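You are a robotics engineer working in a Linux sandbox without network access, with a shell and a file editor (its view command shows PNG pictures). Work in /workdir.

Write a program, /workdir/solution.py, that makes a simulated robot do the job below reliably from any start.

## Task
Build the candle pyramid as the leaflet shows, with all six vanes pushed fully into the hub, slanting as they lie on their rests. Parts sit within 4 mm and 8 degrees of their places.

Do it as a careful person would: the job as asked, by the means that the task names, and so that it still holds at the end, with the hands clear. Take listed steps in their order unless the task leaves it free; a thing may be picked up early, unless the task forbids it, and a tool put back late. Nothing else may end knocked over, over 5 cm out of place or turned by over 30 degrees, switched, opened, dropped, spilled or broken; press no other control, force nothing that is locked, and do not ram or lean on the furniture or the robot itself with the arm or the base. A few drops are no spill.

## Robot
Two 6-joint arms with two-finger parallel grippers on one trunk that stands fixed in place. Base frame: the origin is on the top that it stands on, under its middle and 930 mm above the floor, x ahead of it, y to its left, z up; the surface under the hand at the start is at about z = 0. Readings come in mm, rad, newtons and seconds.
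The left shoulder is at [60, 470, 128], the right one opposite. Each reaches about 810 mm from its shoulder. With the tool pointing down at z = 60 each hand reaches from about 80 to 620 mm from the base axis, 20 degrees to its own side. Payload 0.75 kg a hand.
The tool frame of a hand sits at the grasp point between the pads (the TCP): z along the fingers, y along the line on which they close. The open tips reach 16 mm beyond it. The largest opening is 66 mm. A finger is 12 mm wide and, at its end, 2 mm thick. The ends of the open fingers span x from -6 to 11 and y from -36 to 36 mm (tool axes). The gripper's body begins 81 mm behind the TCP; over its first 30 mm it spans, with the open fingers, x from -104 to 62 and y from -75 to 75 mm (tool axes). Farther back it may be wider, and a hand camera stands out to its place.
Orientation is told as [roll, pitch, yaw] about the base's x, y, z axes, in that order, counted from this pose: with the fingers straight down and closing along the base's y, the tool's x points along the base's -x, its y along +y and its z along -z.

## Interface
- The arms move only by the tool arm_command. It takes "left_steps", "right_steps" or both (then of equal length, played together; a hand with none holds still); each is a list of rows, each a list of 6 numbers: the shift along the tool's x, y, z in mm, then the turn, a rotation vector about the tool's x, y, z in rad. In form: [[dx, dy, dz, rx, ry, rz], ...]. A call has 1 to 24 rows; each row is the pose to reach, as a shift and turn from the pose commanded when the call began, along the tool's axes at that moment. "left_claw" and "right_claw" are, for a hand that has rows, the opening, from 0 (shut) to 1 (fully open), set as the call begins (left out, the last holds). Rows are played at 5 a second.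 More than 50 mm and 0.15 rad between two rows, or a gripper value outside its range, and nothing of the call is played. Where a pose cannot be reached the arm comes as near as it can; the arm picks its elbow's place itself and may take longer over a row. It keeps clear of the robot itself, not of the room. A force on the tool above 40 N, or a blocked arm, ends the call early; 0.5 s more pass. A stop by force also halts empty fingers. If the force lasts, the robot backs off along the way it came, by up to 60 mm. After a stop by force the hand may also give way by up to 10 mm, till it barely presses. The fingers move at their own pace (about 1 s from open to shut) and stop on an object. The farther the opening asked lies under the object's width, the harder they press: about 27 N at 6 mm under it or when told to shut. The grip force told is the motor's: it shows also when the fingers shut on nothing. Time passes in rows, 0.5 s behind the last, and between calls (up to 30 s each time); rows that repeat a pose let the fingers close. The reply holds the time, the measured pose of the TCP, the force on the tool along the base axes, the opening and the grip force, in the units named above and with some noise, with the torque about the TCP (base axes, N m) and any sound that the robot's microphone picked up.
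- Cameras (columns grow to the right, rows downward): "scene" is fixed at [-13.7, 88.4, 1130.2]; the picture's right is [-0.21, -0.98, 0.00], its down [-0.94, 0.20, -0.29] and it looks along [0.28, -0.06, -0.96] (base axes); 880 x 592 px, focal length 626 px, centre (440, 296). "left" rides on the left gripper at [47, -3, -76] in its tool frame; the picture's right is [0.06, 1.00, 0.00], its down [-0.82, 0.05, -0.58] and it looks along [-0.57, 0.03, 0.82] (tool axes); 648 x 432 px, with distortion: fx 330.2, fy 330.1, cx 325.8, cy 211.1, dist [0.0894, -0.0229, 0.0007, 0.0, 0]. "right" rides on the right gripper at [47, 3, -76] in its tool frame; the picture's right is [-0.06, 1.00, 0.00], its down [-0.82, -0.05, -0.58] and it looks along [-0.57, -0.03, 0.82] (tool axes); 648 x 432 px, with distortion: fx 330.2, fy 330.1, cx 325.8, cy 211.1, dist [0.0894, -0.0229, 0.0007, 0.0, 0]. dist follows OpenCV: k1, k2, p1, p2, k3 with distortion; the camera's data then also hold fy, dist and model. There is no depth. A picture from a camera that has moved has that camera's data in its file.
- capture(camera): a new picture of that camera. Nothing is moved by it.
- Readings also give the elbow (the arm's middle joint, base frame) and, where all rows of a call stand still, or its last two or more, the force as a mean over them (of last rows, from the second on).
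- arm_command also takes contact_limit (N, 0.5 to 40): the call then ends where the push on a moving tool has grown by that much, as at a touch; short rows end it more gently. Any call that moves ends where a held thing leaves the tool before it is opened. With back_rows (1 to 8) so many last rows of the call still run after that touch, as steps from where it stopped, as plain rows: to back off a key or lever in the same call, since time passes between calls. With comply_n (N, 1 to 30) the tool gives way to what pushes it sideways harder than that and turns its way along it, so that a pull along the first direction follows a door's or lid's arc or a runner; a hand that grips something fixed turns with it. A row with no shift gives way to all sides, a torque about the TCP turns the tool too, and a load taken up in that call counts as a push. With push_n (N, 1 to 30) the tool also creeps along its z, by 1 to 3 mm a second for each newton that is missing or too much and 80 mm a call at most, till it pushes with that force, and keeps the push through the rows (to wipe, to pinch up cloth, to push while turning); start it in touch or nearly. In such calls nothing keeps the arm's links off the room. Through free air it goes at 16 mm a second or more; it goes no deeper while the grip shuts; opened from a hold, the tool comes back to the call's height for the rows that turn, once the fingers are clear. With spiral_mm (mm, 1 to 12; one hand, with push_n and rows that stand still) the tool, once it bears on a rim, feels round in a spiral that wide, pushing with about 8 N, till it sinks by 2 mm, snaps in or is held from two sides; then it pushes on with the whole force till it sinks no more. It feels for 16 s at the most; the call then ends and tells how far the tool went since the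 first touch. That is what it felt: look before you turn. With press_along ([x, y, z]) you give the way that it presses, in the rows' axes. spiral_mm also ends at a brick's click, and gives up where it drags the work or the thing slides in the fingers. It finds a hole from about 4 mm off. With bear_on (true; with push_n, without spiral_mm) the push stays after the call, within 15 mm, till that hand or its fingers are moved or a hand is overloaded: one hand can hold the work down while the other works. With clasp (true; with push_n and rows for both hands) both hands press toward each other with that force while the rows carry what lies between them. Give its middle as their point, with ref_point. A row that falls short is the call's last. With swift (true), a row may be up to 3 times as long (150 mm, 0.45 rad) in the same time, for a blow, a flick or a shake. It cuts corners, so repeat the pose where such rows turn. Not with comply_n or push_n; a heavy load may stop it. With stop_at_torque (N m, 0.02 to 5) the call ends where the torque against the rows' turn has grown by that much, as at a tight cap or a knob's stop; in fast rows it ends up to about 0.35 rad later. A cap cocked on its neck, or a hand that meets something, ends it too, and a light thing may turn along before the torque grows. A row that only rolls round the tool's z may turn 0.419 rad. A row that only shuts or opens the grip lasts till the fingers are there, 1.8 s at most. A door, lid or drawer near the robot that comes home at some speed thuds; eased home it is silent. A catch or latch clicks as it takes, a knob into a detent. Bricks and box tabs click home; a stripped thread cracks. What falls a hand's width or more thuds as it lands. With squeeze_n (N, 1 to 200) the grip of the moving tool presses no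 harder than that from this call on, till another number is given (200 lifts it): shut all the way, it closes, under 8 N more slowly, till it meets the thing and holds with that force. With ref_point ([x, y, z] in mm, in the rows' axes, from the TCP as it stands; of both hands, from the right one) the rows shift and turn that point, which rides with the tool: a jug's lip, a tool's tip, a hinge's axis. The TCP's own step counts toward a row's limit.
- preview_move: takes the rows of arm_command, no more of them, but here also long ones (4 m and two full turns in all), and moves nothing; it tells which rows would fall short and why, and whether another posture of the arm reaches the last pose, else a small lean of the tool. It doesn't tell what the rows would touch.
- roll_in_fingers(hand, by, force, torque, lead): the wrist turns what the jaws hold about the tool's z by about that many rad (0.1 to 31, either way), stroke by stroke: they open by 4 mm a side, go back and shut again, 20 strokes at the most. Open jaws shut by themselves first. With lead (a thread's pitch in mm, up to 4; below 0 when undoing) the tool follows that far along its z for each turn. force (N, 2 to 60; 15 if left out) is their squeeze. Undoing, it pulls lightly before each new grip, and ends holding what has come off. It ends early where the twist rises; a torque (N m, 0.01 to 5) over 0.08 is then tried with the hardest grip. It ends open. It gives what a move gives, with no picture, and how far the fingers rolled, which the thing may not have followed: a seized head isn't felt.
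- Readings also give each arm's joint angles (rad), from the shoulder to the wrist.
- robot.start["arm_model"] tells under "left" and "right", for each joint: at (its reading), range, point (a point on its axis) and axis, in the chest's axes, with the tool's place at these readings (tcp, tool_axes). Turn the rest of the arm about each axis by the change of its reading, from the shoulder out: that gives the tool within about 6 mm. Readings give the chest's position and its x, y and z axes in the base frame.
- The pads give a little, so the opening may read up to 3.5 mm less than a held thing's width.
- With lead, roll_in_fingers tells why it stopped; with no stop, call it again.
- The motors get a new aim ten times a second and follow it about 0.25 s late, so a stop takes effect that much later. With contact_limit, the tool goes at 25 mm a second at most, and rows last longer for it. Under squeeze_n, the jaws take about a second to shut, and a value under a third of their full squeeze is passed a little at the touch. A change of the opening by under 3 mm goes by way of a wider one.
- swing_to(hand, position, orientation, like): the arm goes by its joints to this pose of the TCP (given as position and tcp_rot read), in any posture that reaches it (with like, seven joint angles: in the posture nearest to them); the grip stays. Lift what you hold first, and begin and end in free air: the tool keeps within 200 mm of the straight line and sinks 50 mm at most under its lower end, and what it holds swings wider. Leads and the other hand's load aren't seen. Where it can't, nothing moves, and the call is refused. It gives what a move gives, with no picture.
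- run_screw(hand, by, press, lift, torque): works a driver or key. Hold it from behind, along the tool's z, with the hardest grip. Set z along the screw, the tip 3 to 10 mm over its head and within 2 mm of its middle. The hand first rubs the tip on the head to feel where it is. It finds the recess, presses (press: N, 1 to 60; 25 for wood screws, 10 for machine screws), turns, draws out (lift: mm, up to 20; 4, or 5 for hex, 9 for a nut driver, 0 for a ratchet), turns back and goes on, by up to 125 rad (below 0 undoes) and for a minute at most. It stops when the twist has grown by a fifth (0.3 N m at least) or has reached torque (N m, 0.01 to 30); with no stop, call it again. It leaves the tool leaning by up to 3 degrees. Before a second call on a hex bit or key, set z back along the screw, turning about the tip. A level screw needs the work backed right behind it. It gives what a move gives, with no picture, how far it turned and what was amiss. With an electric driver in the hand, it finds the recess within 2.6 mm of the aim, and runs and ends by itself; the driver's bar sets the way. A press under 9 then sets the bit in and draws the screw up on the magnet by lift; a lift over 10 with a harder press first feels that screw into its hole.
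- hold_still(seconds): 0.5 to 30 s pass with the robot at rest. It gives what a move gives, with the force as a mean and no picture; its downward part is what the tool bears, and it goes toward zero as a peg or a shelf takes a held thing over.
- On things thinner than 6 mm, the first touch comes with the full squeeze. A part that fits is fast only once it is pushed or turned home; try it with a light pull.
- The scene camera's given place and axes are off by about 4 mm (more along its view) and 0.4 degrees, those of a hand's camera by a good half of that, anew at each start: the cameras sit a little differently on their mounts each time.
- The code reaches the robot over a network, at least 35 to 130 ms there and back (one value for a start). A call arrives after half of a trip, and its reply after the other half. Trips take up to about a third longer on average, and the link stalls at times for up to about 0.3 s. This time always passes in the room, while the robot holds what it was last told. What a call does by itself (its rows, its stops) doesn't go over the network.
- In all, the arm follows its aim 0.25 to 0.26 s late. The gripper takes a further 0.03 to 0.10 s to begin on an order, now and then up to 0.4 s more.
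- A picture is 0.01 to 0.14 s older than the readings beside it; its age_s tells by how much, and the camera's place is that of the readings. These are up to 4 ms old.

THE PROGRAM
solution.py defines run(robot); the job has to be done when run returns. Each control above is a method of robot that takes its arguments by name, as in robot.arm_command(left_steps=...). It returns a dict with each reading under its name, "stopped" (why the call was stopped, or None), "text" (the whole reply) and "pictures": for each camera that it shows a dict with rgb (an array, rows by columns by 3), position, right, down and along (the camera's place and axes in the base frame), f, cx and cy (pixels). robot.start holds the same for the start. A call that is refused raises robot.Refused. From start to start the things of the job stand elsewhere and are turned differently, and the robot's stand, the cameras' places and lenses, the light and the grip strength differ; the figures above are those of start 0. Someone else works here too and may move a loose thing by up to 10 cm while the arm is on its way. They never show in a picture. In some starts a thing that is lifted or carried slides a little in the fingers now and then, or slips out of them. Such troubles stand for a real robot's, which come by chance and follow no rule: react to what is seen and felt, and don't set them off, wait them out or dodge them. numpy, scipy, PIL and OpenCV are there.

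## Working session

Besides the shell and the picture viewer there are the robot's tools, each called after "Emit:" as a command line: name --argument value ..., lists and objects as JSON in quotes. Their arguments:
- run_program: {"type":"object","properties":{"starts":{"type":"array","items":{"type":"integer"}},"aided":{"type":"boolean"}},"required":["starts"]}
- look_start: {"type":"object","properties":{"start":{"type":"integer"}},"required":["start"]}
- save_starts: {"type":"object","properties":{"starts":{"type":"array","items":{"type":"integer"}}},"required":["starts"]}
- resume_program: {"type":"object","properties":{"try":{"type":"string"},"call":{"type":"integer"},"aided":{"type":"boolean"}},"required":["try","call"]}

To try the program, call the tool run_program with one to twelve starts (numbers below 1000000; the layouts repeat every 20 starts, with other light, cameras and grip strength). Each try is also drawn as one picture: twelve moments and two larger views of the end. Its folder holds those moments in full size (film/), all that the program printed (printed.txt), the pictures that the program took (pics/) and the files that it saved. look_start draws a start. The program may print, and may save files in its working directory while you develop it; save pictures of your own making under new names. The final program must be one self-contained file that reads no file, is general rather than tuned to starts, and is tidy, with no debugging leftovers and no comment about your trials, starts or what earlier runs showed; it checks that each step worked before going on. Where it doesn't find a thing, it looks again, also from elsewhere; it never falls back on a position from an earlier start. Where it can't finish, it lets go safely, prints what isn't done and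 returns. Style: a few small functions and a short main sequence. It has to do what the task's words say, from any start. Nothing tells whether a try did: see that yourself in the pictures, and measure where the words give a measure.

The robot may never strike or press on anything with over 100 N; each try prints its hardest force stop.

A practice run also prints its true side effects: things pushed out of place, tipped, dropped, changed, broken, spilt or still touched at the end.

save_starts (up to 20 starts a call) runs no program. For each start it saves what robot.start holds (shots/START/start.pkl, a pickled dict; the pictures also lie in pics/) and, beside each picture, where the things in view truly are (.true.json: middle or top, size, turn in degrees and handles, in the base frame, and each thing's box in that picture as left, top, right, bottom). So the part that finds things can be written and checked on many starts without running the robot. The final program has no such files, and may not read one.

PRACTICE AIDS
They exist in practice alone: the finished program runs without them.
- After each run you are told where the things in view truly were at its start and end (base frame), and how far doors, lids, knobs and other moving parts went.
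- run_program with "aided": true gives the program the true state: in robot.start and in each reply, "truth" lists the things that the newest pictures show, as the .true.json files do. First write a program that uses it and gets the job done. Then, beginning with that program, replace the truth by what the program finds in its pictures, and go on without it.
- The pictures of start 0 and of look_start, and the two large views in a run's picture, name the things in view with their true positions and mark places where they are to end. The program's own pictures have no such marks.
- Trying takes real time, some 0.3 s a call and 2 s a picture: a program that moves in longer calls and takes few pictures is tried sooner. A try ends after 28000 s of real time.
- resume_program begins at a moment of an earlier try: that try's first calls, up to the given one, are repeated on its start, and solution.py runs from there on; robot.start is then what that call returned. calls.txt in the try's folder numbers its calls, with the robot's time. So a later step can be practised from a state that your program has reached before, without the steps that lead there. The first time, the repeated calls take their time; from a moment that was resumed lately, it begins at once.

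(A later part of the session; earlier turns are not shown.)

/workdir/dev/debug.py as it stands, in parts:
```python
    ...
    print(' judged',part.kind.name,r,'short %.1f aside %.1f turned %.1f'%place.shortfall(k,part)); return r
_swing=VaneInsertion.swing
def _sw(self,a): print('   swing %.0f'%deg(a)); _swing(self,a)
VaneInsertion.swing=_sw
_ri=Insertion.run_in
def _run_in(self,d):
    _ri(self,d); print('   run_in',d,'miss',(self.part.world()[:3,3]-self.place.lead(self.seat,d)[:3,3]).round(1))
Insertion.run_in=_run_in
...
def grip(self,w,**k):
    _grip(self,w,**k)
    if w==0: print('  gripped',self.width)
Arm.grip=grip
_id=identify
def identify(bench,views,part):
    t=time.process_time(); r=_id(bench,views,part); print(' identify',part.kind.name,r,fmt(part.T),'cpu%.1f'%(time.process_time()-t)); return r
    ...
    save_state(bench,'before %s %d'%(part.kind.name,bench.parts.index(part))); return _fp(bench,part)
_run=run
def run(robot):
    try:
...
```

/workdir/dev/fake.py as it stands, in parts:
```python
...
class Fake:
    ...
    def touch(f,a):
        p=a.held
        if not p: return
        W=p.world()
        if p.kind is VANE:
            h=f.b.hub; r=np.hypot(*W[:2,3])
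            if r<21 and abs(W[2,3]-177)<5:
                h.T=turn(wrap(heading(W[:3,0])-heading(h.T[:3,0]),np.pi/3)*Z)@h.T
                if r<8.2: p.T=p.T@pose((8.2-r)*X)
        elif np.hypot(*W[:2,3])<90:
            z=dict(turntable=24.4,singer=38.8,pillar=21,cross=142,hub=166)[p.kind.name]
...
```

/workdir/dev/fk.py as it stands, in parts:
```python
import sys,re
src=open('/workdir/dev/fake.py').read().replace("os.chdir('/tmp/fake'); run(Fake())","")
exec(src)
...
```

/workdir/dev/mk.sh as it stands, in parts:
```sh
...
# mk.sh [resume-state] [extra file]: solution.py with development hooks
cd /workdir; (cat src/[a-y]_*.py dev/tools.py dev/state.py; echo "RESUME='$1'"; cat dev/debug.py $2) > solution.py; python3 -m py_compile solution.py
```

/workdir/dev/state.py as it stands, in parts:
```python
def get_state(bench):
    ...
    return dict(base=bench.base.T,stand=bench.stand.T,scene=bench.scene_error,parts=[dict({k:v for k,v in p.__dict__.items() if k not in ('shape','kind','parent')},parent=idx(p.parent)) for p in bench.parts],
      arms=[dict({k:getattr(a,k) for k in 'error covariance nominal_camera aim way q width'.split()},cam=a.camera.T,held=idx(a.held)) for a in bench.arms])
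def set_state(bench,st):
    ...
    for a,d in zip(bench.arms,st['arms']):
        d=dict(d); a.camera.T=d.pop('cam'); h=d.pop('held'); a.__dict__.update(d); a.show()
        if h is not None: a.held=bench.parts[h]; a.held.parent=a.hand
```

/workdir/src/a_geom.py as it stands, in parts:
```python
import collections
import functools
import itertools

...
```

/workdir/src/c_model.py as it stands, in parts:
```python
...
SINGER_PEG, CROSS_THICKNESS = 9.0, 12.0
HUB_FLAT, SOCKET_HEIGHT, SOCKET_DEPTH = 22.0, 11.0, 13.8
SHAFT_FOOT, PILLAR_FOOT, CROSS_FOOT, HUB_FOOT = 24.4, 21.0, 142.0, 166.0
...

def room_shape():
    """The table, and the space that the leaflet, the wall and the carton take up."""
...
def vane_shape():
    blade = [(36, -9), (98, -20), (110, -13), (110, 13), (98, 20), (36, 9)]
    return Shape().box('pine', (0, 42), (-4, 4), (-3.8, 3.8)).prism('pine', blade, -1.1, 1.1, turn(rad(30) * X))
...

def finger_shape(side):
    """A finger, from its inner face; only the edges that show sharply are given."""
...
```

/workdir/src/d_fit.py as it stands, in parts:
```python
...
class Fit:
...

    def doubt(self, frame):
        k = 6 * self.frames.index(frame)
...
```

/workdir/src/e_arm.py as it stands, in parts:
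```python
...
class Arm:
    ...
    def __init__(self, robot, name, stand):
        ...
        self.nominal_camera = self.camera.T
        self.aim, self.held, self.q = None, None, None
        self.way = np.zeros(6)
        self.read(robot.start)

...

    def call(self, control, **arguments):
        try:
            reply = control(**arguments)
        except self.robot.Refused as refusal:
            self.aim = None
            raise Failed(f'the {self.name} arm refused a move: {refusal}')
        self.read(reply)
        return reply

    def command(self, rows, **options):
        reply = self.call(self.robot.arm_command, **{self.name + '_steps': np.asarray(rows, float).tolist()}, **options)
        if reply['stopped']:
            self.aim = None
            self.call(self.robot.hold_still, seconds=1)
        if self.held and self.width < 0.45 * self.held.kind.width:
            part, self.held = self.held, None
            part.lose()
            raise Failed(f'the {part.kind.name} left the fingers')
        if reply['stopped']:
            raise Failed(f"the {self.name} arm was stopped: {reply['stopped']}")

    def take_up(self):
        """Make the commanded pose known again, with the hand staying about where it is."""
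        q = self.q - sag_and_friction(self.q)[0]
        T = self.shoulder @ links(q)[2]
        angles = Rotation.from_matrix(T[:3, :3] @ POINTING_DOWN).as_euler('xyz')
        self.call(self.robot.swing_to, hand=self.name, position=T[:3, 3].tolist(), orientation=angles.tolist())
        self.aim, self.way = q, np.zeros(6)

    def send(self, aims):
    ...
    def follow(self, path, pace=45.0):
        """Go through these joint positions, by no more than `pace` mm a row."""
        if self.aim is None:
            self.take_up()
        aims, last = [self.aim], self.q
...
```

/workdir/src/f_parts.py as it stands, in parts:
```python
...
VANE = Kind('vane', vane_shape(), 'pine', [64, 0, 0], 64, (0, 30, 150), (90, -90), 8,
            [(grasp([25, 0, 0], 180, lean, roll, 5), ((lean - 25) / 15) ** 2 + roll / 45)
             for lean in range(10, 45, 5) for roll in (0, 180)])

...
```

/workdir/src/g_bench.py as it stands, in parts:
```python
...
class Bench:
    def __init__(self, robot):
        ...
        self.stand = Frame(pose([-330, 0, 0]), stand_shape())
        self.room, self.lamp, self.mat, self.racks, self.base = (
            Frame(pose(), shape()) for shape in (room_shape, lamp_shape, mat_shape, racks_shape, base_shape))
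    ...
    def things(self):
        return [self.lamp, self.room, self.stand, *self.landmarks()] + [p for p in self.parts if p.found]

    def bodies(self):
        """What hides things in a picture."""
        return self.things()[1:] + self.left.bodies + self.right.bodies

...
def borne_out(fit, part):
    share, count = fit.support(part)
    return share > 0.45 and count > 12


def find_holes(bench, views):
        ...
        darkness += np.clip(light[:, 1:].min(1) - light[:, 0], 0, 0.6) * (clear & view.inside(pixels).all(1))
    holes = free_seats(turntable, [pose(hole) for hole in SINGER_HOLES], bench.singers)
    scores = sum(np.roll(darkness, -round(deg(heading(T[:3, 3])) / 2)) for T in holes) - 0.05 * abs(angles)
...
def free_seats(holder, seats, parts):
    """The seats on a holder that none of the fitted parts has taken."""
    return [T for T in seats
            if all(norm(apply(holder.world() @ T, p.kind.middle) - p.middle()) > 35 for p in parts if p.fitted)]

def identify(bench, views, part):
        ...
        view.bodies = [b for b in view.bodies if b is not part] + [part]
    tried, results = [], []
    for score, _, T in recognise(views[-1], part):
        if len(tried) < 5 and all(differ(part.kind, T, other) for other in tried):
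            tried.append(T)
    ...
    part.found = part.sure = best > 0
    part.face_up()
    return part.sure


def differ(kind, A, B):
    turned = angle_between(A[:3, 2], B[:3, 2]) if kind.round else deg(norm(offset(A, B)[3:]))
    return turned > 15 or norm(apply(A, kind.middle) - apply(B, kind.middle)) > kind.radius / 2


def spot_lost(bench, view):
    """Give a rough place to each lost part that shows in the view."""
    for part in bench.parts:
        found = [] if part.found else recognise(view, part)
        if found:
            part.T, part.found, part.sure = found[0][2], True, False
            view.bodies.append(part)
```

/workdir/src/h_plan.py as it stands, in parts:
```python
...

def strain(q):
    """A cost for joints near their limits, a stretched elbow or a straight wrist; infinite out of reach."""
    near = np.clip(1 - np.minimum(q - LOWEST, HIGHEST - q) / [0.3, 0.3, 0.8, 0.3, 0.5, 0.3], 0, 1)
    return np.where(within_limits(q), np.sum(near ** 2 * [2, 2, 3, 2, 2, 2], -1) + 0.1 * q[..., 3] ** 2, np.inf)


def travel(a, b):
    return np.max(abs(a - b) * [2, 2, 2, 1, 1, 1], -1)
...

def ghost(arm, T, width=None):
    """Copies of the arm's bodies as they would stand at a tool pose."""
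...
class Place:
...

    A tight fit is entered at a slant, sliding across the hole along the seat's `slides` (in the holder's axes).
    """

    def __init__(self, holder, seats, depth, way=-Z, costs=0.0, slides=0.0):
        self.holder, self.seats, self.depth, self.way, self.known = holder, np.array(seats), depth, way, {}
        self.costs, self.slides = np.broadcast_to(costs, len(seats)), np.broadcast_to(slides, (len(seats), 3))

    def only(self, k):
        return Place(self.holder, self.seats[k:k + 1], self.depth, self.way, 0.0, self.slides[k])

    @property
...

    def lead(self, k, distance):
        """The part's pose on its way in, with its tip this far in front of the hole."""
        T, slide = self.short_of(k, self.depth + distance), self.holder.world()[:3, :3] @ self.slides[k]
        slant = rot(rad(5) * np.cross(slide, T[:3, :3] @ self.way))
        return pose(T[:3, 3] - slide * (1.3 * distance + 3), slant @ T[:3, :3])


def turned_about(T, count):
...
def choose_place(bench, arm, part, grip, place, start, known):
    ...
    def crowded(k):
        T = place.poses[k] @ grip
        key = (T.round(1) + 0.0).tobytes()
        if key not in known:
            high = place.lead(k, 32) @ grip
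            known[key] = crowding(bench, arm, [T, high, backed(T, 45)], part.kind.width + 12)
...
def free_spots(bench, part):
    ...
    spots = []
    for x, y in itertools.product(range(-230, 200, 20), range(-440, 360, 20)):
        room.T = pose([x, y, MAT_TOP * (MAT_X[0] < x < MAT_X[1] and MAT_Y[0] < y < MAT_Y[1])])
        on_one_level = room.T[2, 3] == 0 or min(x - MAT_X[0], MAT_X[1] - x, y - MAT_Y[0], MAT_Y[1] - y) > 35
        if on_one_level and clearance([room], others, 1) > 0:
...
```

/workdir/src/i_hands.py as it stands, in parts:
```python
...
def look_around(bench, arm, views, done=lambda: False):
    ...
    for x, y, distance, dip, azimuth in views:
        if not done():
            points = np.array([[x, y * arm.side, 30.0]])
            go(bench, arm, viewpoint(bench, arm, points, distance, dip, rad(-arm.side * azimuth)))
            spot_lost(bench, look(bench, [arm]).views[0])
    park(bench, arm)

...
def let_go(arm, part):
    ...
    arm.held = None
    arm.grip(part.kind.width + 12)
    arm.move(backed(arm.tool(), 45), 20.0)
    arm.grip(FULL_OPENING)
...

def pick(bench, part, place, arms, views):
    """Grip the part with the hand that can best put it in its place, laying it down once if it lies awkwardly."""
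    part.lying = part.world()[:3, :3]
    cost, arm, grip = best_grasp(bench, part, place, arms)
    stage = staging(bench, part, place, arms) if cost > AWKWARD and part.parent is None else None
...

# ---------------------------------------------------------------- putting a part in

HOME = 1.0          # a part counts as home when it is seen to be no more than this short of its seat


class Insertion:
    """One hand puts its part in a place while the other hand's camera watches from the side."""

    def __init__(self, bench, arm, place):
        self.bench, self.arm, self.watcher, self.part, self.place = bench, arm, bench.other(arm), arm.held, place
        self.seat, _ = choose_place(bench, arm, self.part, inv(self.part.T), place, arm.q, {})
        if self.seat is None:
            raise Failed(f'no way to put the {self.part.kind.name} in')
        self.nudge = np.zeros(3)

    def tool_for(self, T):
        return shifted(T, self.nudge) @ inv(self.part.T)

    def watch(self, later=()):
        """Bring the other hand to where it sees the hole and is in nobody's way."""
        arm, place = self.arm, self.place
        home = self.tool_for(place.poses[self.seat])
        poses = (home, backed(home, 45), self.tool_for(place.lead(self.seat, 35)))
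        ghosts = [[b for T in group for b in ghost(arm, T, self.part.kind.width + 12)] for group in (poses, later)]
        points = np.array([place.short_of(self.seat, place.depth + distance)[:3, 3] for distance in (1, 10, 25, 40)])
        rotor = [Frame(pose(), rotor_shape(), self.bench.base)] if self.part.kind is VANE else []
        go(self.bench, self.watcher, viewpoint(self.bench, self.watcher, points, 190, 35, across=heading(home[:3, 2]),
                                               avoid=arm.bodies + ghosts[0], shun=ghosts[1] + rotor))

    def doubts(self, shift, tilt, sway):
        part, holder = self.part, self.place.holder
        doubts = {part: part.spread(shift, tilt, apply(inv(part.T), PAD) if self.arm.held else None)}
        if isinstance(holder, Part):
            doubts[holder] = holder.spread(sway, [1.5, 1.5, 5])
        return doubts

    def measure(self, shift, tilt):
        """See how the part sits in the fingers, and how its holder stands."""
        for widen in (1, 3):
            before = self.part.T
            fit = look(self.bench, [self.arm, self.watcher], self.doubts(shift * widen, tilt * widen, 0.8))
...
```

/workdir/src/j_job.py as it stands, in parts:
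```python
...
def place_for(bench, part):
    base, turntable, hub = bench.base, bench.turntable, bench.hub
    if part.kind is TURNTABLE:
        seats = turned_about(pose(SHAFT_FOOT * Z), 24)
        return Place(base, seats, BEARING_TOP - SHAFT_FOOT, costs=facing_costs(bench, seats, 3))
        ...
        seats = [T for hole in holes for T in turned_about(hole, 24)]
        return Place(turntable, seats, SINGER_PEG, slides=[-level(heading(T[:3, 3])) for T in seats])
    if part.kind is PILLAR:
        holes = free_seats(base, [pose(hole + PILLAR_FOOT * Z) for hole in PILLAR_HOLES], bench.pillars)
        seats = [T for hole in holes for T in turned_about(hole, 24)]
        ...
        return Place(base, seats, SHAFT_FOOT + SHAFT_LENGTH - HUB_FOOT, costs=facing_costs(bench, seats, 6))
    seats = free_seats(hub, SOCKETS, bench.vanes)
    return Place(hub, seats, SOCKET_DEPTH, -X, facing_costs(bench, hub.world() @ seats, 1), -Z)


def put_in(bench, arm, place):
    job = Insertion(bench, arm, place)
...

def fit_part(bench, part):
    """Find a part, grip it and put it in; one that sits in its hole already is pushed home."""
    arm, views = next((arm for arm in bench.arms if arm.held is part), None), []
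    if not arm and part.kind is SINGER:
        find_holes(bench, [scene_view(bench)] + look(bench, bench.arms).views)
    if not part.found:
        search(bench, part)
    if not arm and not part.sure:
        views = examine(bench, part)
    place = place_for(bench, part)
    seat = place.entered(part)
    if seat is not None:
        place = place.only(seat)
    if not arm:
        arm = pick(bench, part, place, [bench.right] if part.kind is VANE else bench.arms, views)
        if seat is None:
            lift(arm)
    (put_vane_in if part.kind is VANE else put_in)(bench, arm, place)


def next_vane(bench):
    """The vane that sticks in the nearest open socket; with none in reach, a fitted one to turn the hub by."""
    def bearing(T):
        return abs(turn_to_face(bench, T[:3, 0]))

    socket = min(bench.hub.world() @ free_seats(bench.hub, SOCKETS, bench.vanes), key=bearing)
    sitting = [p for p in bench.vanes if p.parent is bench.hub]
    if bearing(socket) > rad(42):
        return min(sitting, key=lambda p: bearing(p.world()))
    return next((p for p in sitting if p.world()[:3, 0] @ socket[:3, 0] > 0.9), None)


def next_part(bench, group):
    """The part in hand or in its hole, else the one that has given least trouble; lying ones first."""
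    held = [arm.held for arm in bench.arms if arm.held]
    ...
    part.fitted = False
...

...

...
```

```bash
cd /workdir; cp -r src bak/src_d
python3 - <<'E'
import re
def sub(f,a,b,n=1):
    s=open('src/'+f).read(); assert s.count(a)>=1,(f,a); 
    if n==1: assert s.count(a)==1,(f,a,s.count(a))
    open('src/'+f,'w').write(s.replace(a,b))
# arm
sub('e_arm.py',"""        self.aim, self.held, self.q = None, None, None
        self.way = np.zeros(6)
""","""        self.aim, self.adrift, self.way = None, True, np.zeros(6)
        self.held, self.q, self.mishaps = None, None, []
""")
sub('e_arm.py',"""    def call(self, control, **arguments):
        try:
            reply = control(**arguments)
        except self.robot.Refused as refusal:
            self.aim = None
            raise Failed(f'the {self.name} arm refused a move: {refusal}')
        self.read(reply)
        return reply

    def command(self, rows, **options):
        reply = self.call(self.robot.arm_command, **{self.name + '_steps': np.asarray(rows, float).tolist()}, **options)
        if reply['stopped']:
            self.aim = None
            self.call(self.robot.hold_still, seconds=1)
        if self.held and self.width < 0.45 * self.held.kind.width:
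            part, self.held = self.held, None
            part.lose()
            raise Failed(f'the {part.kind.name} left the fingers')
        if reply['stopped']:
            raise Failed(f"the {self.name} arm was stopped: {reply['stopped']}")

    def take_up(self):
        \"\"\"Make the commanded pose known again, with the hand staying about where it is.\"\"\"
        q = self.q - sag_and_friction(self.q)[0]
        T = self.shoulder @ links(q)[2]
        angles = Rotation.from_matrix(T[:3, :3] @ POINTING_DOWN).as_euler('xyz')
        self.call(self.robot.swing_to, hand=self.name, position=T[:3, 3].tolist(), orientation=angles.tolist())
        self.aim, self.way = q, np.zeros(6)
""","""    def strain(self, q):
        \"\"\"A cost for joints near their limits or near where a step went wrong; infinite out of reach.\"\"\"
        near = np.clip(1 - np.minimum(q - LOWEST, HIGHEST - q) / [0.3, 0.3, 0.8, 0.3, 0.5, 0.3], 0, 1)
        cost = np.sum(near ** 2 * [2, 2, 3, 2, 2, 2], -1) + 0.1 * q[..., 3] ** 2
        cost += sum(2 * np.exp(-np.sum((q - mishap) ** 2, -1) / 0.15) for mishap in self.mishaps)
        return np.where(within_limits(q), cost, np.inf)

    def command(self, rows, **options):
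        try:
            reply = self.robot.arm_command(**{self.name + '_steps': np.asarray(rows, float).tolist()}, **options)
        except self.robot.Refused as refusal:
            self.adrift = True
            raise Failed(f'the {self.name} arm refused a move: {refusal}')
        trouble = reply['stopped'] or ('short by' in reply['text'] and 'a pose was out of reach')
        self.read(self.robot.hold_still(seconds=1) if trouble else reply)
        self.adrift |= bool(trouble)
        if self.held and self.width < 0.45 * self.held.kind.width:
            part, self.held = self.held, None
            part.lose()
            raise Failed(f'the {part.kind.name} left the fingers')
        if trouble:
            raise Failed(f'the {self.name} arm was stopped: {trouble}')

    def take_up(self):
        \"\"\"Make the commanded pose known again; where that is refused, the readings stand in for it.\"\"\"
        self.aim, self.way = self.q - sag_and_friction(self.q)[0], np.zeros(6)
        T = self.shoulder @ links(self.aim)[2]
        angles = Rotation.from_matrix(T[:3, :3] @ POINTING_DOWN).as_euler('xyz')
        with contextlib.suppress(self.robot.Refused):
            self.read(self.robot.swing_to(hand=self.name, position=T[:3, 3].tolist(), orientation=angles.tolist()))
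            self.adrift = False
""")
sub('e_arm.py',"        if self.aim is None:\n","        if self.adrift:\n")
sub('a_geom.py',"import collections\n","import collections\nimport contextlib\n")
# plan
sub('h_plan.py','''def strain(q):
    """A cost for joints near their limits, a stretched elbow or a straight wrist; infinite out of reach."""
    near = np.clip(1 - np.minimum(q - LOWEST, HIGHEST - q) / [0.3, 0.3, 0.8, 0.3, 0.5, 0.3], 0, 1)
    return np.where(within_limits(q), np.sum(near ** 2 * [2, 2, 3, 2, 2, 2], -1) + 0.1 * q[..., 3] ** 2, np.inf)


''','')
s=open('src/h_plan.py').read(); s=re.sub(r'(?<![\w.])strain\(','arm.strain(',s); open('src/h_plan.py','w').write(s)
sub('h_plan.py',"        T = place.poses[k] @ grip\n","        T = place.short_of(k, place.depth / 4) @ grip\n")
sub('h_plan.py',"range(-230, 200, 20)","range(-190, 200, 20)")
sub('h_plan.py',"""        room.T = pose([x, y, MAT_TOP * (MAT_X[0] < x < MAT_X[1] and MAT_Y[0] < y < MAT_Y[1])])
""","""        room.T = pose([x, y, ground_level(x, y)])
""")
sub('h_plan.py','''    A tight fit is entered at a slant, sliding across the hole along the seat's `slides` (in the holder's axes).
    """

    def __init__(self, holder, seats, depth, way=-Z, costs=0.0, slides=0.0):
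        self.holder, self.seats, self.depth, self.way, self.known = holder, np.array(seats), depth, way, {}
        self.costs, self.slides = np.broadcast_to(costs, len(seats)), np.broadcast_to(slides, (len(seats), 3))

    def only(self, k):
        return Place(self.holder, self.seats[k:k + 1], self.depth, self.way, 0.0, self.slides[k])
''','''    `depth` is the length of the hole, and `costs` tell the handy seats from the awkward ones.
    """

    def __init__(self, holder, seats, depth, way=-Z, costs=0.0):
        self.holder, self.seats, self.depth, self.way, self.known = holder, np.array(seats), depth, way, {}
        self.costs = np.broadcast_to(costs, len(seats))

    def only(self, k):
        return Place(self.holder, self.seats[k:k + 1], self.depth, self.way)
''')
sub('h_plan.py','''
    def lead(self, k, distance):
        """The part's pose on its way in, with its tip this far in front of the hole."""
        T, slide = self.short_of(k, self.depth + distance), self.holder.world()[:3, :3] @ self.slides[k]
        slant = rot(rad(5) * np.cross(slide, T[:3, :3] @ self.way))
        return pose(T[:3, 3] - slide * (1.3 * distance + 3), slant @ T[:3, :3])
''','')
sub('h_plan.py',"high = place.lead(k, 32) @ grip","high = place.short_of(k, place.depth + 32) @ grip")
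sub('h_plan.py','''def ghost(arm, T''','''def watch(bench, arm, poses, points, width):
    """Bring the other hand to where it sees the points and is clear of the arm at these tool poses."""
    watcher, ghosts = bench.other(arm), [b for T in poses for b in ghost(arm, T, width)]
    rotor = [Frame(pose(), rotor_shape(), bench.base)] if bench.hub.fitted else []
    go(bench, watcher, viewpoint(bench, watcher, points, 190, 35, across=heading(poses[0][:3, 2]),
                                 avoid=arm.bodies + ghosts, shun=rotor))


def ghost(arm, T''')
# model
sub('c_model.py','''def room_shape():''','''def ground_level(x, y):
    return MAT_TOP * ((MAT_X[0] < x) & (x < MAT_X[1]) & (MAT_Y[0] < y) & (y < MAT_Y[1]))


def room_shape():''')
sub('c_model.py','''def finger_shape(side):''','''def shoulders_shape():
    """The space round the shoulders that the robot keeps its hands out of."""
    return Shape().lathe('unknown', [(90, 70), (90, 170)], pose([60, -470, 0])).lathe(
        'unknown', [(90, 70), (90, 170)], pose([60, 470, 0]))


def finger_shape(side):''')
sub('g_bench.py',"""        self.room, self.lamp,""","""        self.shoulders = Frame(pose(), shoulders_shape(), self.stand)
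        self.room, self.lamp,""")
sub('g_bench.py',"return [self.lamp, self.room, self.stand, *self.landmarks()]","return [self.lamp, self.shoulders, self.room, self.stand, *self.landmarks()]")
sub('g_bench.py',"self.things()[1:]","self.things()[2:]")
sub('g_bench.py','''    share, count = fit.support(part)
    return share > 0.45 and count > 12
''','''    """Whether the pictures show the part's edges; where these are faint, its colour must fill its outline."""
    share, count = fit.support(part)
    return count > 12 and (share > 0.45 or share > 0.2 and fit.filled(part) > 0.8)
''')
sub('d_fit.py','''    def doubt(self, frame):''','''    def filled(self, body):
        """The share of the body's picture that has its colour."""
        matches = [[]]
        for view in self.views:
            corners = np.clip(view.project(apply(body.world(), body.shape.skin)), 0, view.size - 1).astype(int)
            (x0, y0), (x1, y1) = corners.min(0), corners.max(0) + 1
            pixels = np.mgrid[x0:x1:3, y0:y1:3].reshape(2, -1).T
            _, material, _, number = view.expect(pixels)
            own = np.array([b is body for b in view.bodies] + [False])[number]
            matches.append((view.materials[pixels[:, 1], pixels[:, 0]] == material)[own])
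        return np.concatenate(matches).sum() / max(len(np.concatenate(matches)), 1)

    def doubt(self, frame):''')
sub('g_bench.py','''    tried, results = [], []
    for score, _, T in recognise(views[-1], part):
        if len(tried) < 5 and''','''    tried, results, found = [], [], recognise(views[-1], part)
    for score, _, T in [(max([g[0] for g in found], default=1), 1, part.T)] + found:
        if len(tried) < 6 and''')
sub('g_bench.py','''    part.face_up()
    return part.sure
''','''    part.face_up()
    skin, toward_eye = apply(part.T, part.shape.skin), views[-1].eye() - part.middle()
    sunk = np.max(ground_level(skin[:, 0], skin[:, 1]) - skin[:, 2], initial=0)
    part.T = shifted(part.T, toward_eye * sunk / toward_eye[2])
    return part.sure


def find_rotor(bench, views):
    """Try the hub at every turn about the shaft, and keep the one where it and its vanes are best borne out."""
    hub, start, results = bench.hub, bench.hub.T, []
    for angle in rad(np.arange(0, 360, 20)):
        hub.T = start @ turn(angle * Z)
        fit = Fit(views, bench.riders(hub), {hub: hub.spread(0.7, [1.5, 1.5, 5])})
        fit.sweep(budget=400)
        results.append((np.prod(fit.refine((5, 3)).support(*bench.riders(hub))), hub.T))
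    hub.T = max(results, key=lambda r: r[0])[1]
''')
sub('f_parts.py',"""            [(grasp([25, 0, 0], 180, lean, roll, 5), ((lean - 25) / 15) ** 2 + roll / 45)
             for lean in range(10, 45, 5) for roll in (0, 180)])""","""            [(turn(rad(twist) * X) @ grasp([26, 0, 0], 180, lean, roll, 2.5 if twist else 5),
              ((lean - 25) / 15) ** 2 + roll / 90 + abs(twist) / 15)
             for lean in range(0, 45, 5) for roll in (0, 180) for twist in (0, -30, 30)])""")
s=open('src/i_hands.py').read()
s=s[:s.index('# ---------------------------------------------------------------- putting a part in')]
s+='''# ---------------------------------------------------------------- putting a part in

HOME = 1.0          # a part counts as home when it is seen to be no more than this short of its seat


class Insertion:
    """One hand puts its part in a place while the other hand's camera watches from the side."""

    stroke, patience = 5.0, 4       # how far the first stroke goes in; how often a part that sticks is pushed again

    def __init__(self, bench, arm, place):
        self.bench, self.arm, self.part, self.place = bench, arm, arm.held, place
        self.seat, _ = choose_place(bench, arm, self.part, inv(self.part.T), place, arm.q, {})
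        if self.seat is None:
            raise Failed(f'no way to put the {self.part.kind.name} in')
        self.nudge = np.zeros(3)

    def lead(self, distance):
        """The part's pose on its way in, with its tip this far in front of the hole."""
        return self.place.short_of(self.seat, self.place.depth + distance)

    def across(self, v):
        """What of a shift misses the hole."""
        return v * [1, 1, 0]

    def tool_for(self, T):
        return shifted(T, self.nudge) @ inv(self.part.T)

    def move_to(self, short, pace=3.0):
        self.arm.move(self.tool_for(self.place.short_of(self.seat, short)), pace)

    def doubts(self, shift, tilt, sway):
        part, holder = self.part, self.place.holder
        doubts = {part: part.spread(shift, tilt, apply(inv(part.T), PAD) if self.arm.held else None)}
        if isinstance(holder, Part):
            doubts[holder] = holder.spread(sway, [1.5, 1.5, 5])
        return doubts

    def seen(self, fit):
        return borne_out(fit, self.part) and (self.place.holder is self.bench.base or borne_out(fit, self.place.holder))

    def measure(self, shift, tilt):
        """See how the part sits in the fingers, and how its holder stands."""
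        for widen in (1, 3):
            before = self.part.T
            fit = look(self.bench, self.bench.arms, self.doubts(shift * widen, tilt * widen, 0.8))
            if self.part.kind is SINGER:
                find_holes(self.bench, fit.views)
            if self.seen(fit):
                return
            self.part.T = before
            if self.part.kind is VANE:
                find_rotor(self.bench, fit.views)
        raise Failed(f'the {self.part.kind.name} was not seen in front of its hole')

    def depth_check(self):
        """See how far the part is short of its seat while it presses on its holder, which may give way."""
        holder, rest = self.place.holder, self.place.holder.T
        seen = self.seen(peek(self.bench, self.doubts(0.8, 1.5, 3.0)))
        short, aside, _ = self.place.shortfall(self.seat, self.part)
        holder.T = rest @ turn(seen * offset(rest, holder.T)[5] * Z)
        return short if seen and aside < 3.5 else np.inf

    def run_in(self, distance, aside=0.0):
        """Run up to this distance from the hole, and learn from the miss."""
        goal = shifted(self.lead(distance), aside)
        self.arm.run_up(self.tool_for(goal), unit(self.lead(0)[:3, 3] - self.lead(1)[:3, 3]))
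        miss = self.part.world()[:3, 3] - goal[:3, 3]
        self.nudge -= 0.5 * (miss if distance > 0 else self.across(miss))

    def push_on(self, short):
        """Push in steps while the part gives, easing off where it sticks; returns the least shortfall seen."""
        depth, stalls = self.place.depth, 0
        while HOME < short < depth - 0.3 and stalls < self.patience:
            self.move_to(max(short - (8 if short < depth - 3 else 4.5), -2))
            before, short = short, min(short, self.depth_check())
            if short > depth - 3:
                break
            if short > before - 1:
                stalls += 1
                self.move_to(short + 1.5)
        return short

    def enter(self):
        """Stroke the tip into the hole, trying round the aim after a miss; returns how far it stays short."""
        go(self.bench, self.arm, self.tool_for(self.lead(32)))
        self.run_in(12)
        self.measure(2, 4)
        self.run_in(4)
        for miss in range(8):
            self.measure(1, 2)
            self.run_in(-self.stroke, self.across(min(0.3 * miss, 1.2) * level(2.4 * miss)))
            short = self.push_on(self.depth_check())
            if short < self.place.depth - 4:
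                return short
            self.move_to(self.place.depth + 7, 8.0)
        raise Failed(f'the {self.part.kind.name} does not go into its hole')

    def run(self):
        """Put the part in, let go, and see that it stays in its hole."""
        part, place = self.part, self.place
        home = self.tool_for(place.poses[self.seat])
        points = np.array([place.short_of(self.seat, place.depth + distance)[:3, 3] for distance in (1, 10, 25, 40)])
        watch(self.bench, self.arm, [home, backed(home, 45), self.tool_for(self.lead(35))], points, part.kind.width + 12)
        inside = place.entered(part) is not None
        short = self.push_on(place.shortfall(self.seat, part)[0]) if inside else self.enter()
        let_go(self.arm, part)
        part.T = place.short_of(self.seat, short)
        part.sure = borne_out(look(self.bench, self.bench.arms, self.doubts(1.5, 3, 1.0)), part)
        if not judge(part, place) and part.parent is not self.bench.hub:
            raise Failed(f'the {part.kind.name} is not home in its seat')


class ShaftInsertion(Insertion):
    """The cross and the hub go over the tip of the shaft, which leans a little."""

    def lead(self, distance):
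        lean = apply(self.bench.turntable.world(), SHAFT_LENGTH * Z) - self.bench.base.T[:3, 3]
        return shifted(super().lead(distance), self.across(lean))

    def doubts(self, shift, tilt, sway):
        turntable = self.bench.turntable
        return {**super().doubts(shift, tilt, sway), turntable: turntable.spread(0.2, [0.8, 0.8, 5], 0 * Z)}


class VaneInsertion(Insertion):
    """A socket has no chamfer: the stem comes in from above at a slant, so that its lower edge drops in first."""

    stroke, patience = 3.5, 1

    def lead(self, distance):
        return super().lead(distance) @ pose((1.3 * distance + 3) * Z, rot(-rad(5) * Y))

    def across(self, v):
        side = self.place.poses[self.seat][:3, 1]
        return side * (v @ side)


def judge(part, place):
    """Note whether a part that has been let go sits in its hole, and whether it is home."""
    seat = place.entered(part) if part.sure else None
    slack = min(1 + part.setbacks / 2, 2) if part.kind is VANE else 2
    part.ride(None if seat is None else place.holder)
    part.fitted = seat is not None and place.shortfall(seat, part)[0] < slack * HOME
    return part.fitted
'''
open('src/i_hands.py','w').write(s)
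sub('i_hands.py',"    arm.grip(part.kind.width + 12)\n","    arm.grip(max(part.kind.width + 12, 30))\n")
sub('i_hands.py','''        if not done():
            points = np.array([[x, y * arm.side, 30.0]])
            go(bench, arm, viewpoint(bench, arm, points, distance, dip, rad(-arm.side * azimuth)))
            spot_lost(bench, look(bench, [arm]).views[0])
''','''        if done():
            break
        with contextlib.suppress(Failed):
            points = np.array([[x, y * arm.side, 30.0]])
            go(bench, arm, viewpoint(bench, arm, points, distance, dip, rad(-arm.side * azimuth)))
            spot_lost(bench, look(bench, [arm]).views[0])
''')
sub('i_hands.py','''def pick(bench, part, place, arms, views):''','''def put_aside(bench, arm):
    part = arm.held
    lay_down(bench, arm, Place(bench.mat, resting_poses(bench, part), 0, -part.lying[2]))
    part.sure = False


def pick(bench, part, place, arms, views):''')
sub('i_hands.py',"    part.lying = part.world()[:3, :3]\n","    part.lying = rot(np.pi / 2 * Y) if part.kind is PILLAR and part.T[2, 2] > 0.5 else part.world()[:3, :3]\n")

s=open('src/j_job.py').read()
a=s.index('def put_in('); b=s.index('def finish(')
s=s[:a]+'''def fit_part(bench, part):
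    """Find a part, grip it and put it in; one that sits in its hole already is only pushed home."""
    arm, views = next((arm for arm in bench.arms if arm.held is part), None), []
    if arm and part.setbacks % 3 == 0:
        put_aside(bench, arm)
        arm = None
    if not arm and part.kind is SINGER:
        find_holes(bench, [scene_view(bench)] + look(bench, bench.arms).views)
    if not part.found:
        search(bench, part)
    if not arm and not part.sure:
        views = examine(bench, part)
    place = place_for(bench, part)
    seat = place.entered(part)
    if seat is not None:
        place = place.only(seat)
    if not arm:
        if judge(part, place) or part.parent is bench.hub:
            return
        arm = pick(bench, part, place, [bench.right] if part.kind is VANE else bench.arms, views)
        if seat is None:
            lift(arm)
    {VANE: VaneInsertion, CROSS: ShaftInsertion, HUB: ShaftInsertion}.get(part.kind, Insertion)(bench, arm, place).run()


def recheck(bench, group):
    """Look with both hands whether these parts, all in their holes on one holder, are home."""
    holder = group[0].parent
    doubts = {holder: holder.spread(1, [2, 2, 6])} if isinstance(holder, Part) else {}
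    doubts.update({p: p.spread([2, 0.4, 0.4] if p.kind is VANE else [0.4, 0.4, 2], 1.5, 0 * Z) for p in group})
    before = [p.T for p in group]
    fit = look(bench, bench.arms, doubts)
    if holder is bench.hub and fit.support(*doubts)[0] < 0.5:
        for part, T in zip(group, before):
            part.T = T
        find_rotor(bench, fit.views)
        fit = look(bench, bench.arms, doubts)
    for part in group:
        share, count = fit.support(part)
        part.sure, part.fitted = borne_out(fit, part) or count < 25 * share, False
        judge(part, place_for(bench, part))


def inspect(bench, group):
    """See that none of a group's parts has been shifted while the others went in."""
    points = np.array([p.middle() for p in group])
    for arm in bench.arms:
        others = ghost(bench.other(arm), bench.other(arm).tool())
        go(bench, arm, viewpoint(bench, arm, points, 260, 55, avoid=others))
    recheck(bench, group)


def hover(bench, vane, poses):
    """Bring the right hand over the first of the poses, see how the vane stands, and shut the fingers."""
    arm = bench.right
    points = apply(vane.world(), np.outer([16, 30, 50], X))
    watch(bench, arm, [*poses, *(backed(T, 45) for T in poses)], points, FULL_OPENING)
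    go(bench, arm, backed(poses[0], 50))
    recheck(bench, bench.riders(bench.hub)[1:])
    if vane.parent is not bench.hub:
        raise Failed('a vane was not seen in its socket')
    arm.grip(0)


def withdraw(bench, T):
    bench.right.move(T, 8.0)
    bench.right.move(backed(T, 50), 20.0)
    bench.right.grip(FULL_OPENING)
    recheck(bench, bench.riders(bench.hub)[1:])


def press_home(bench, vane):
    """Push a vane in with a fingertip at its outer end, rising a little so that it doesn't droop and jam."""
    def finger(distance):
        tip = [VANE_LENGTH + distance, 0, np.clip(-0.25 * distance, -3, 2)]
        return vane.world() @ pose(tip, tool_axes(180, 25)) @ pose([5.8, 0, -5])

    hover(bench, vane, [finger(20), finger(-8)])
    short = max(norm(vane.T[:2, 3]) - (HUB_FLAT - SOCKET_DEPTH), 0)
    bench.right.move(finger(20), 12.0)
    bench.right.run_up(finger(-short - 3), unit(finger(-1)[:3, 3] - finger(0)[:3, 3]))
    vane.T = vane.T @ pose(-short * X)
    withdraw(bench, bench.right.tool() @ inv(finger(-3)) @ finger(15))
    if not vane.fitted:
        raise Failed('a vane is not fully in after a push')


def turn_rotor(bench, vane):
    """Turn the hub with a fingertip at the side of a vane, till the next socket faces the right arm."""
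    def finger(angle):
        axes = turn((heading(vane.world()[:3, 0]) + angle) * Z)
        return shifted(axes, bench.base.T[:3, 3]) @ grasp([88, 0, HUB_FOOT], 180, 20, 0, 0)

    def arc():
        angle = turn_to_face(bench, vane.world()[:3, 0]) - np.pi / 3
        return angle, [finger(a) for a in np.linspace(rad(33), angle + rad(14.5), 9)]

    hover(bench, vane, arc()[1][::4])
    angle, poses = arc()
    bench.right.move(poses[0], 12.0)
    bench.right.follow(bench.right.reach(poses), 5.0)
    bench.hub.T = turn(angle * Z) @ bench.hub.T
    withdraw(bench, finger(rad(25)))
    if facing_vane(bench) is vane:
        raise Failed('the hub did not turn')


def facing_vane(bench):
    """The vane, if any, in the socket that faces the right arm."""
    socket = min(bench.hub.world() @ SOCKETS, key=lambda T: abs(turn_to_face(bench, T[:3, 0])))
    return next((p for p in bench.riders(bench.hub)[1:] if p.world()[:3, 0] @ socket[:3, 0] > 0.9), None)


def next_step(bench, group):
    """What to do next, and with which part: one in hand or in doubt comes first, a lying one before the others."""
    loose = [p for p in group if not p.fitted and p.parent is not bench.hub]
    urgent = [p for p in loose if p.parent or p.found and not p.sure and p.setbacks]
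    vane = facing_vane(bench) if group is bench.vanes else None
    if not urgent and vane:
        return turn_rotor if vane.fitted else press_home, vane
    if not loose:
        return turn_rotor, min(group, key=lambda p: abs(turn_to_face(bench, p.world()[:3, 0])))
    return fit_part, min(urgent or loose, key=lambda p: (not p.parent, p.setbacks, not p.found, p.world()[2, 2] > 0.5))


def build(bench):
    for group in ([bench.turntable], bench.singers, bench.pillars, [bench.cross], [bench.hub], bench.vanes):
        for _ in range(6 * len(group) + 4):
            act, part = next_step(bench, group)
            try:
                act(bench, part)
                for arm in bench.arms:
                    arm.mishaps.clear()
                if len(group) > 1 and all(p.fitted for p in group):
                    inspect(bench, group)
            except Failed as problem:
                print('Setback:', problem)
                part.setbacks += 1
                for arm in bench.arms:
                    arm.mishaps.append(arm.q)
            if all(p.fitted for p in group):
                break
        else:
            raise Failed(f'the {group[0].kind.name} step could not be finished')


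'''+s[b:]
open('src/j_job.py','w').write(s)
sub('j_job.py',"lay_down(bench, arm, Place(bench.mat, resting_poses(bench, arm.held), 0, -arm.held.lying[2]))","put_aside(bench, arm)")
sub('j_job.py',"return Place(turntable, seats, SINGER_PEG, slides=[-level(heading(T[:3, 3])) for T in seats])","return Place(turntable, seats, SINGER_PEG)")
sub('j_job.py',"facing_costs(bench, hub.world() @ seats, 1), -Z)","facing_costs(bench, hub.world() @ seats, 1))")
sub('j_job.py','''    if not loose:
        return turn_rotor, min(group, key=lambda p: abs(turn_to_face(bench, p.world()[:3, 0])))
''','')
sub('c_model.py',"HUB_FLAT, SOCKET_HEIGHT, SOCKET_DEPTH = 22.0, 11.0, 13.8","HUB_FLAT, SOCKET_HEIGHT, SOCKET_DEPTH, VANE_LENGTH = 22.0, 11.0, 13.8, 110.0")
sub('c_model.py',"(110, -13), (110, 13)","(VANE_LENGTH, -13), (VANE_LENGTH, 13)")
# dev hooks
s=open('dev/debug.py').read()
s=s.replace('''_swing=VaneInsertion.swing
def _sw(self,a): print('   swing %.0f'%deg(a)); _swing(self,a)
VaneInsertion.swing=_sw
''','')
s=s.replace("def _run_in(self,d):\n    _ri(self,d); print('   run_in',d,'miss',(self.part.world()[:3,3]-self.place.lead(self.seat,d)[:3,3]).round(1))","def _run_in(self,d,*a):\n    _ri(self,d,*a); print('   run_in',d,'miss',(self.part.world()[:3,3]-self.lead(d)[:3,3]).round(1),'aside',np.round(a,1))")
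s=s.replace("_run=run\n","""_ph=press_home; _tr=turn_rotor; _fr=find_rotor; _pa=put_aside
def press_home(bench,part):
    save_state(bench,'before press %d'%bench.parts.index(part)); return _ph(bench,part)
def turn_rotor(bench,part):
    save_state(bench,'before rotor %d'%bench.parts.index(part)); _tr(bench,part); print('swing left %.0f'%deg(turn_to_face(bench,part.world()[:3,0])-np.pi/3))
def find_rotor(bench,views):
    y=heading(bench.hub.T[:3,0]); _fr(bench,views); print('swing found %.0f'%deg(wrap(heading(bench.hub.T[:3,0])-y)))
def put_aside(bench,arm): print('staging aside'); _pa(bench,arm)
_run=run
""")
open('dev/debug.py','w').write(s)
s=open('dev/state.py').read()
s=s.replace("'error covariance nominal_camera aim way q width'","'error covariance nominal_camera aim adrift way q width'").replace("a.__dict__.update(d); a.show()","a.adrift=d['aim'] is None; a.__dict__.update(d); a.show()")
open('dev/state.py','w').write(s)
s=open('dev/fake.py').read()
s=s.replace("""                if w==0:
                    p=min([p for p in f.b.parts if p.found],key=lambda p:p.shape.gap(apply(inv(p.world())@a.hand.T,PAD)[None],50)); w=p.kind.width-1.5; a.held=p; p.ride(a.hand)""","""                if w==0:
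                    G=lambda p:p.shape.gap(apply(inv(p.world())@a.hand.T,PAD)[None],50)
                    p=min([p for p in f.b.parts if p.found],key=G)
                    if G(p)<5: w=p.kind.width-1.5; a.held=p; p.ride(a.hand)""")
s=s.replace("""        if not p: return
""","""        if not p:
            for v in f.b.vanes if a.width<1 else []:
                if v.parent is not f.b.hub: continue
                c=apply(inv(v.world())@a.hand.T,[-5.8,0,5])
                if abs(c[1])<10 and abs(c[2])<8 and 100<c[0]<110: v.T=v.T@pose(-min(110-c[0],norm(v.T[:2,3])-8.2)*X)
                elif 10<c[1]<21 and abs(c[2])<8 and 50<c[0]<100: f.b.hub.T=turn(-(21-c[1])/85*Z)@f.b.hub.T
            return
""").replace("if r<8.2: p.T=p.T@pose((8.2-r)*X)","if r<11: p.T=p.T@pose((11-r)*X)")
open('dev/fake.py','w').write(s)
E
dev/mk.sh; cat dev/fk.py; grep -n "hub1" <(dev/ev.sh 016_start20 016_start27 016_start36 016_start23) | cut -c1-60; grep -h "before vane" runs/016_start{20,23,27,36}/printed.txt | awk '{k=$4" "$5} !s[FILENAME k]++' | head -3
```

```text
import sys,re
src=open('/workdir/dev/fake.py').read().replace("os.chdir('/tmp/fake'); run(Fake())","")
exec(src)
os.chdir('/tmp/fake'); f=Fake()
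if RESUME:
    stt=pickle.load(open('/workdir/runs/'+RESUME,'rb')); set_state(f.b,stt)
    for a in f.b.arms:
        a.error=np.zeros(18); a.camera.T=a.nominal_camera; f.cmd[a.name]=a.shoulder@links(a.aim)[2]; a.show()
        stt['arms'][a is f.b.right].update(error=np.zeros(18),cam=a.nominal_camera)
    def load_state(b,_): set_state(b,pickle.loads(pickle.dumps(stt)))
    f.start=dict(st,**f.reply())
run(f)
14:hub1 c518 t622: raz-41/lean14/dn g14.6 > 10.9 3.2 0.5 [T 
42:hub1 c410 t556: raz-101/lean14/dn g14.7 > 12.9 5.0 0.4 [T
81:hub1 c775 t907: raz-92/lean24/dn g14.2 > 10.7 1.6 0.3 [T 
99:hub1 c562 t672: idF raz-60/lean26/dn g14.1 > 15.7 > 15.7 
100:hub1 c623 t742: > 15.9 > 15.9 > 12.0 3.2 0.6 [T 0.1 0.4 
== state before vane 10 call 550 t664
== state before vane 11 call 625 t738
```

```bash
cd /workdir; cat > dev/ed.py <<'E'
import re
def sub(f,a,b):
    f=f if '/' in f else 'src/'+f
    s=open(f).read(); assert s.count(a)==1,(f,a,s.count(a))
    open(f,'w').write(s.replace(a,b))
E
python3 - <<'E'
exec(open('dev/ed.py').read())
sub('i_hands.py',"rot(-rad(5) * Y)","rot(rad(5) * Y)")
sub('j_job.py',"withdraw(bench, bench.right.tool() @ inv(finger(-3)) @ finger(15))","withdraw(bench, finger(15))")
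sub('j_job.py',"p.parent or p.found and not p.sure and p.setbacks]","p.parent or p.found and not p.sure]")
sub('j_job.py',"""    return fit_part, min(urgent or loose, key=lambda p: (not p.parent, p.setbacks, not p.found, p.world()[2, 2] > 0.5))""",
"""    held = [arm.held for arm in bench.arms if arm.held]
    return fit_part, min(held or urgent or loose, key=lambda p: (p.setbacks, not p.found, p.world()[2, 2] > 0.5))""")
sub('g_bench.py','''    """The seats on a holder that none of the fitted parts has taken."""
    return [T for T in seats
            if all(norm(apply(holder.world() @ T, p.kind.middle) - p.middle()) > 35 for p in parts if p.fitted)]''','''    """The seats on a holder that none of these parts has taken."""
    return [T for T in seats
            if all(norm(apply(T, p.kind.middle) - apply(p.T, p.kind.middle)) > 35 for p in parts if p.parent is holder)]''')
sub('j_job.py',"    base, turntable, hub = bench.base, bench.turntable, bench.hub\n","    base, turntable, hub = bench.base, bench.turntable, bench.hub\n    others = [p for p in bench.parts if p.kind is part.kind and p is not part]\n")
sub('j_job.py',"for hole in SINGER_HOLES], bench.singers)","for hole in SINGER_HOLES], others)")
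sub('j_job.py',"for hole in PILLAR_HOLES], bench.pillars)","for hole in PILLAR_HOLES], others)")
sub('j_job.py',"seats = free_seats(hub, SOCKETS, bench.vanes)","seats = free_seats(hub, SOCKETS, others)")
sub('j_job.py',"part.sure, part.fitted = borne_out(fit, part) or count < 25 * share, False","part.sure = borne_out(fit, part) or count < 25 * share")
sub('dev/fk.py',"""os.chdir('/tmp/fake'); run(Fake())","")""","""os.chdir('/tmp/fake'+sys.argv[1]); run(Fake())","")""")
sub('dev/fk.py',"os.chdir('/tmp/fake'); f=Fake()","os.chdir('/tmp/fake'+sys.argv[1]); f=Fake()")
E
ls shots | tr '\n' ' '; dev/mk.sh 016_start20/S0550.pkl; export OMP_NUM_THREADS=1; timeout 280 python3 -u dev/fk.py 0 > /tmp/fk.txt 2>&1; mkdir -p runs/fake; cp /tmp/fk.txt runs/fake/printed.txt; dev/ev.sh fake; tail -5 /tmp/fk.txt | cut -c1-200
```

```text
0 1 10 11 12 13 14 15 16 17 18 19 2 3 4 5 6 7 8 9 #### fake

  File "solution.py", line 2132, in run
  File "solution.py", line 2135, in resumed
  File "solution.py", line 1960, in build
  File "solution.py", line 1954, in next_step
ValueError: min() iterable argument is empty
```

```bash
cd /workdir; python3 - <<'E'
exec(open('dev/ed.py').read())
s=open('src/j_job.py').read()
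a=s.index('def build('); b=s.index('def finish(')
s=s[:a]+'''def fit_group(bench, group):
    for _ in range(6 * len(group) + 4):
        if all(p.fitted for p in group):
            return
        act, part = next_step(bench, group)
        try:
            act(bench, part)
            for arm in bench.arms:
                arm.mishaps.clear()
            if len(group) > 1 and all(p.fitted for p in group):
                inspect(bench, group)
        except Failed as problem:
            print('Setback:', problem)
            part.setbacks += 1
            for arm in bench.arms:
                arm.mishaps.append(arm.q)
    if not all(p.fitted for p in group):
        raise Failed(f'the {group[0].kind.name} step could not be finished')


def build(bench):
    for group in ([bench.turntable], bench.singers, bench.pillars, [bench.cross], [bench.hub], bench.vanes):
        fit_group(bench, group)


'''+s[b:]
open('src/j_job.py','w').write(s)
E
cat > dev/dry.sh <<'E'
#!/bin/sh
# dry.sh SECONDS START : dry run of solution.py on the stand-in
cd /workdir; mkdir -p runs/fake$2; OMP_NUM_THREADS=1 timeout $1 python3 -u dev/fk.py $2 > runs/fake$2/printed.txt 2>&1; dev/ev.sh fake$2; tail -4 runs/fake$2/printed.txt | cut -c1-200
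E
chmod +x dev/dry.sh; dev/mk.sh 016_start20/S0550.pkl; dev/dry.sh 330 0
```

```text
#### fake0

van10 c0 t0: [F 126.0 147.9 15.3] raz90/lean25/dn g6.5 > 10.1 2.7 2.5 [F 4.5 0.9 0.6]
pre10 c31 t30: [F 4.4 0.7 1.4] g0.0 [T -0.3 0.8 1.0]
rot10 c43 t43: [T -0.1 1.0 0.9] g0.0 [T -0.1 1.0 1.1] <swing left 0>
van11 c56 t61: [F 105.9 162.1 15.9] raz90/lean25/dn g6.5 > 10.2 2.8 2.0 [F 4.7 1.1 1.3]
pre11 c87 t93: [T 0.0 1.1 1.2] [F 4.8 1.2 1.5] g0.0 [T 0.0 1.1 1.1] [T 0.1 1.3 1.3]
rot11 c99 t106: [T 0.1 0.9 1.0] [T -0.0 1.2 1.2] g0.0 [T 0.0 0.9 1.6] [T -0.2 1.2 1.6] <swing left 0>
van12 c112 t124: [F 154.2 148.7 43.7] raz90/lean25/dn g6.5 > 10.1 2.1 2.0 [F 3.1 0.1 0.3]
pre12 c143 t155: [T 0.0 0.9 1.1] [T -0.2 1.1 1.6] [F 3.2 0.1 0.4] g0.0 [T -0.0 1.0 1.0] [T -0.1 1.1 1.2] [T 0.0 0.2 0.7]
rot12 c155 t168: [T 0.1 0.9 1.0] [T -0.0 1.1 0.9] [T 0.0 0.3 0.5] g0.0 [T -0.1 0.8 0.7] [T 0.1 1.1 1.1] [T -0.1 0.3 0.6] <swing left -1>
van13 c168 t186: [F 255.4 150.0 16.5] raz90/lean20/dn g6.5 > 10.2 3.1 3.2 [F 5.2 0.1 0.5]
pre13 c199 t218: [T -0.3 0.8 1.1] [T 0.0 1.2 1.4] [T -0.1 0.5 0.9] [F 4.9 0.3 0.7] g0.0 [T 0.2 0.8 0.5] [T 0.0 1.2 1.4] [T -0.2 0.5 0.6] [T -0.2 0.2 0.3]
rot13 c211 t230: [T 0.2 0.9 1.5] [T 0.1 1.2 1.5] [T -0.1 0.1 1.0] [T 0.1 0.1 0.4] g0.0 [T -0.8 1.0 1.8] [T -0.3 1.2 1.6] [T -0.0 0.2 0.7] [T 0.3 0.2 0.8] <swing left -1>
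van14 c224 t248: [F 235.5 178.7 16.5] raz90/lean20/dn g6.5 > 10.4 3.5 3.3 [F 5.8 0.7 0.4]
pre14 c255 t280: [T -0.1 1.0 1.2] [T -0.3 1.1 1.8] [T 0.4 0.3 0.8] [T -0.1 0.1 0.3] [F 5.8 0.7 0.4] g0.0 [T -0.3 1.1 1.3] [T 0.3 1.0 1.9] [T 0.5 0.3 0.7] [T 0.1 0.1 0.6] [T 0.0 0.8 0.6]
rot14 c267 t292: [T -0.0 1.1 1.1] [T 0.2 1.2 1.2] [T -0.4 0.3 0.5] [T 0.0 0.1 0.8] [T 0.3 0.9 0.6] g0.0 [T 0.5 1.0 1.3] [T 0.0 1.3 1.1] [T -0.7 0.3 0.9] [T 0.0 0.1 0.2] [T 0.3 0.9 0.7] <swing left -0>
van15 c280 t311: [F 251.1 182.0 43.6] raz90/lean20/dn g6.5 > 10.3 3.2 3.1 [F 4.9 0.9 0.3]
pre15 c311 t342: [F 1.3 1.0 1.7] [T -0.4 1.3 1.2] [T -0.6 0.3 0.9] [T -0.3 0.1 0.4] [T -0.2 0.8 0.5] [F 5.0 0.9 0.4] g0.0 [T -0.0 1.0 1.6] [T -0.6 1.2 1.5] [T 0.0 0.2 0.7] [T -0.3 0.0 0.9] [T -0.1 0.8 0.7] [T 0.1 1.0 1.1] [T -0.1 1.0 1.1] [T -0.0 1.2 1.5] [T 0.4 0.3 1.2] [T -0.6 0.1 0.9] [T -0.1 0.7 0.9] [T 0.1 1.1 1.2] <The pyramid is built.>
 judged vane True short -0.6 aside 0.1 turned 0.9
 judged vane True short -0.1 aside 0.7 turned 0.9
 judged vane True short 0.1 aside 1.1 turned 1.2
The pyramid is built.
```

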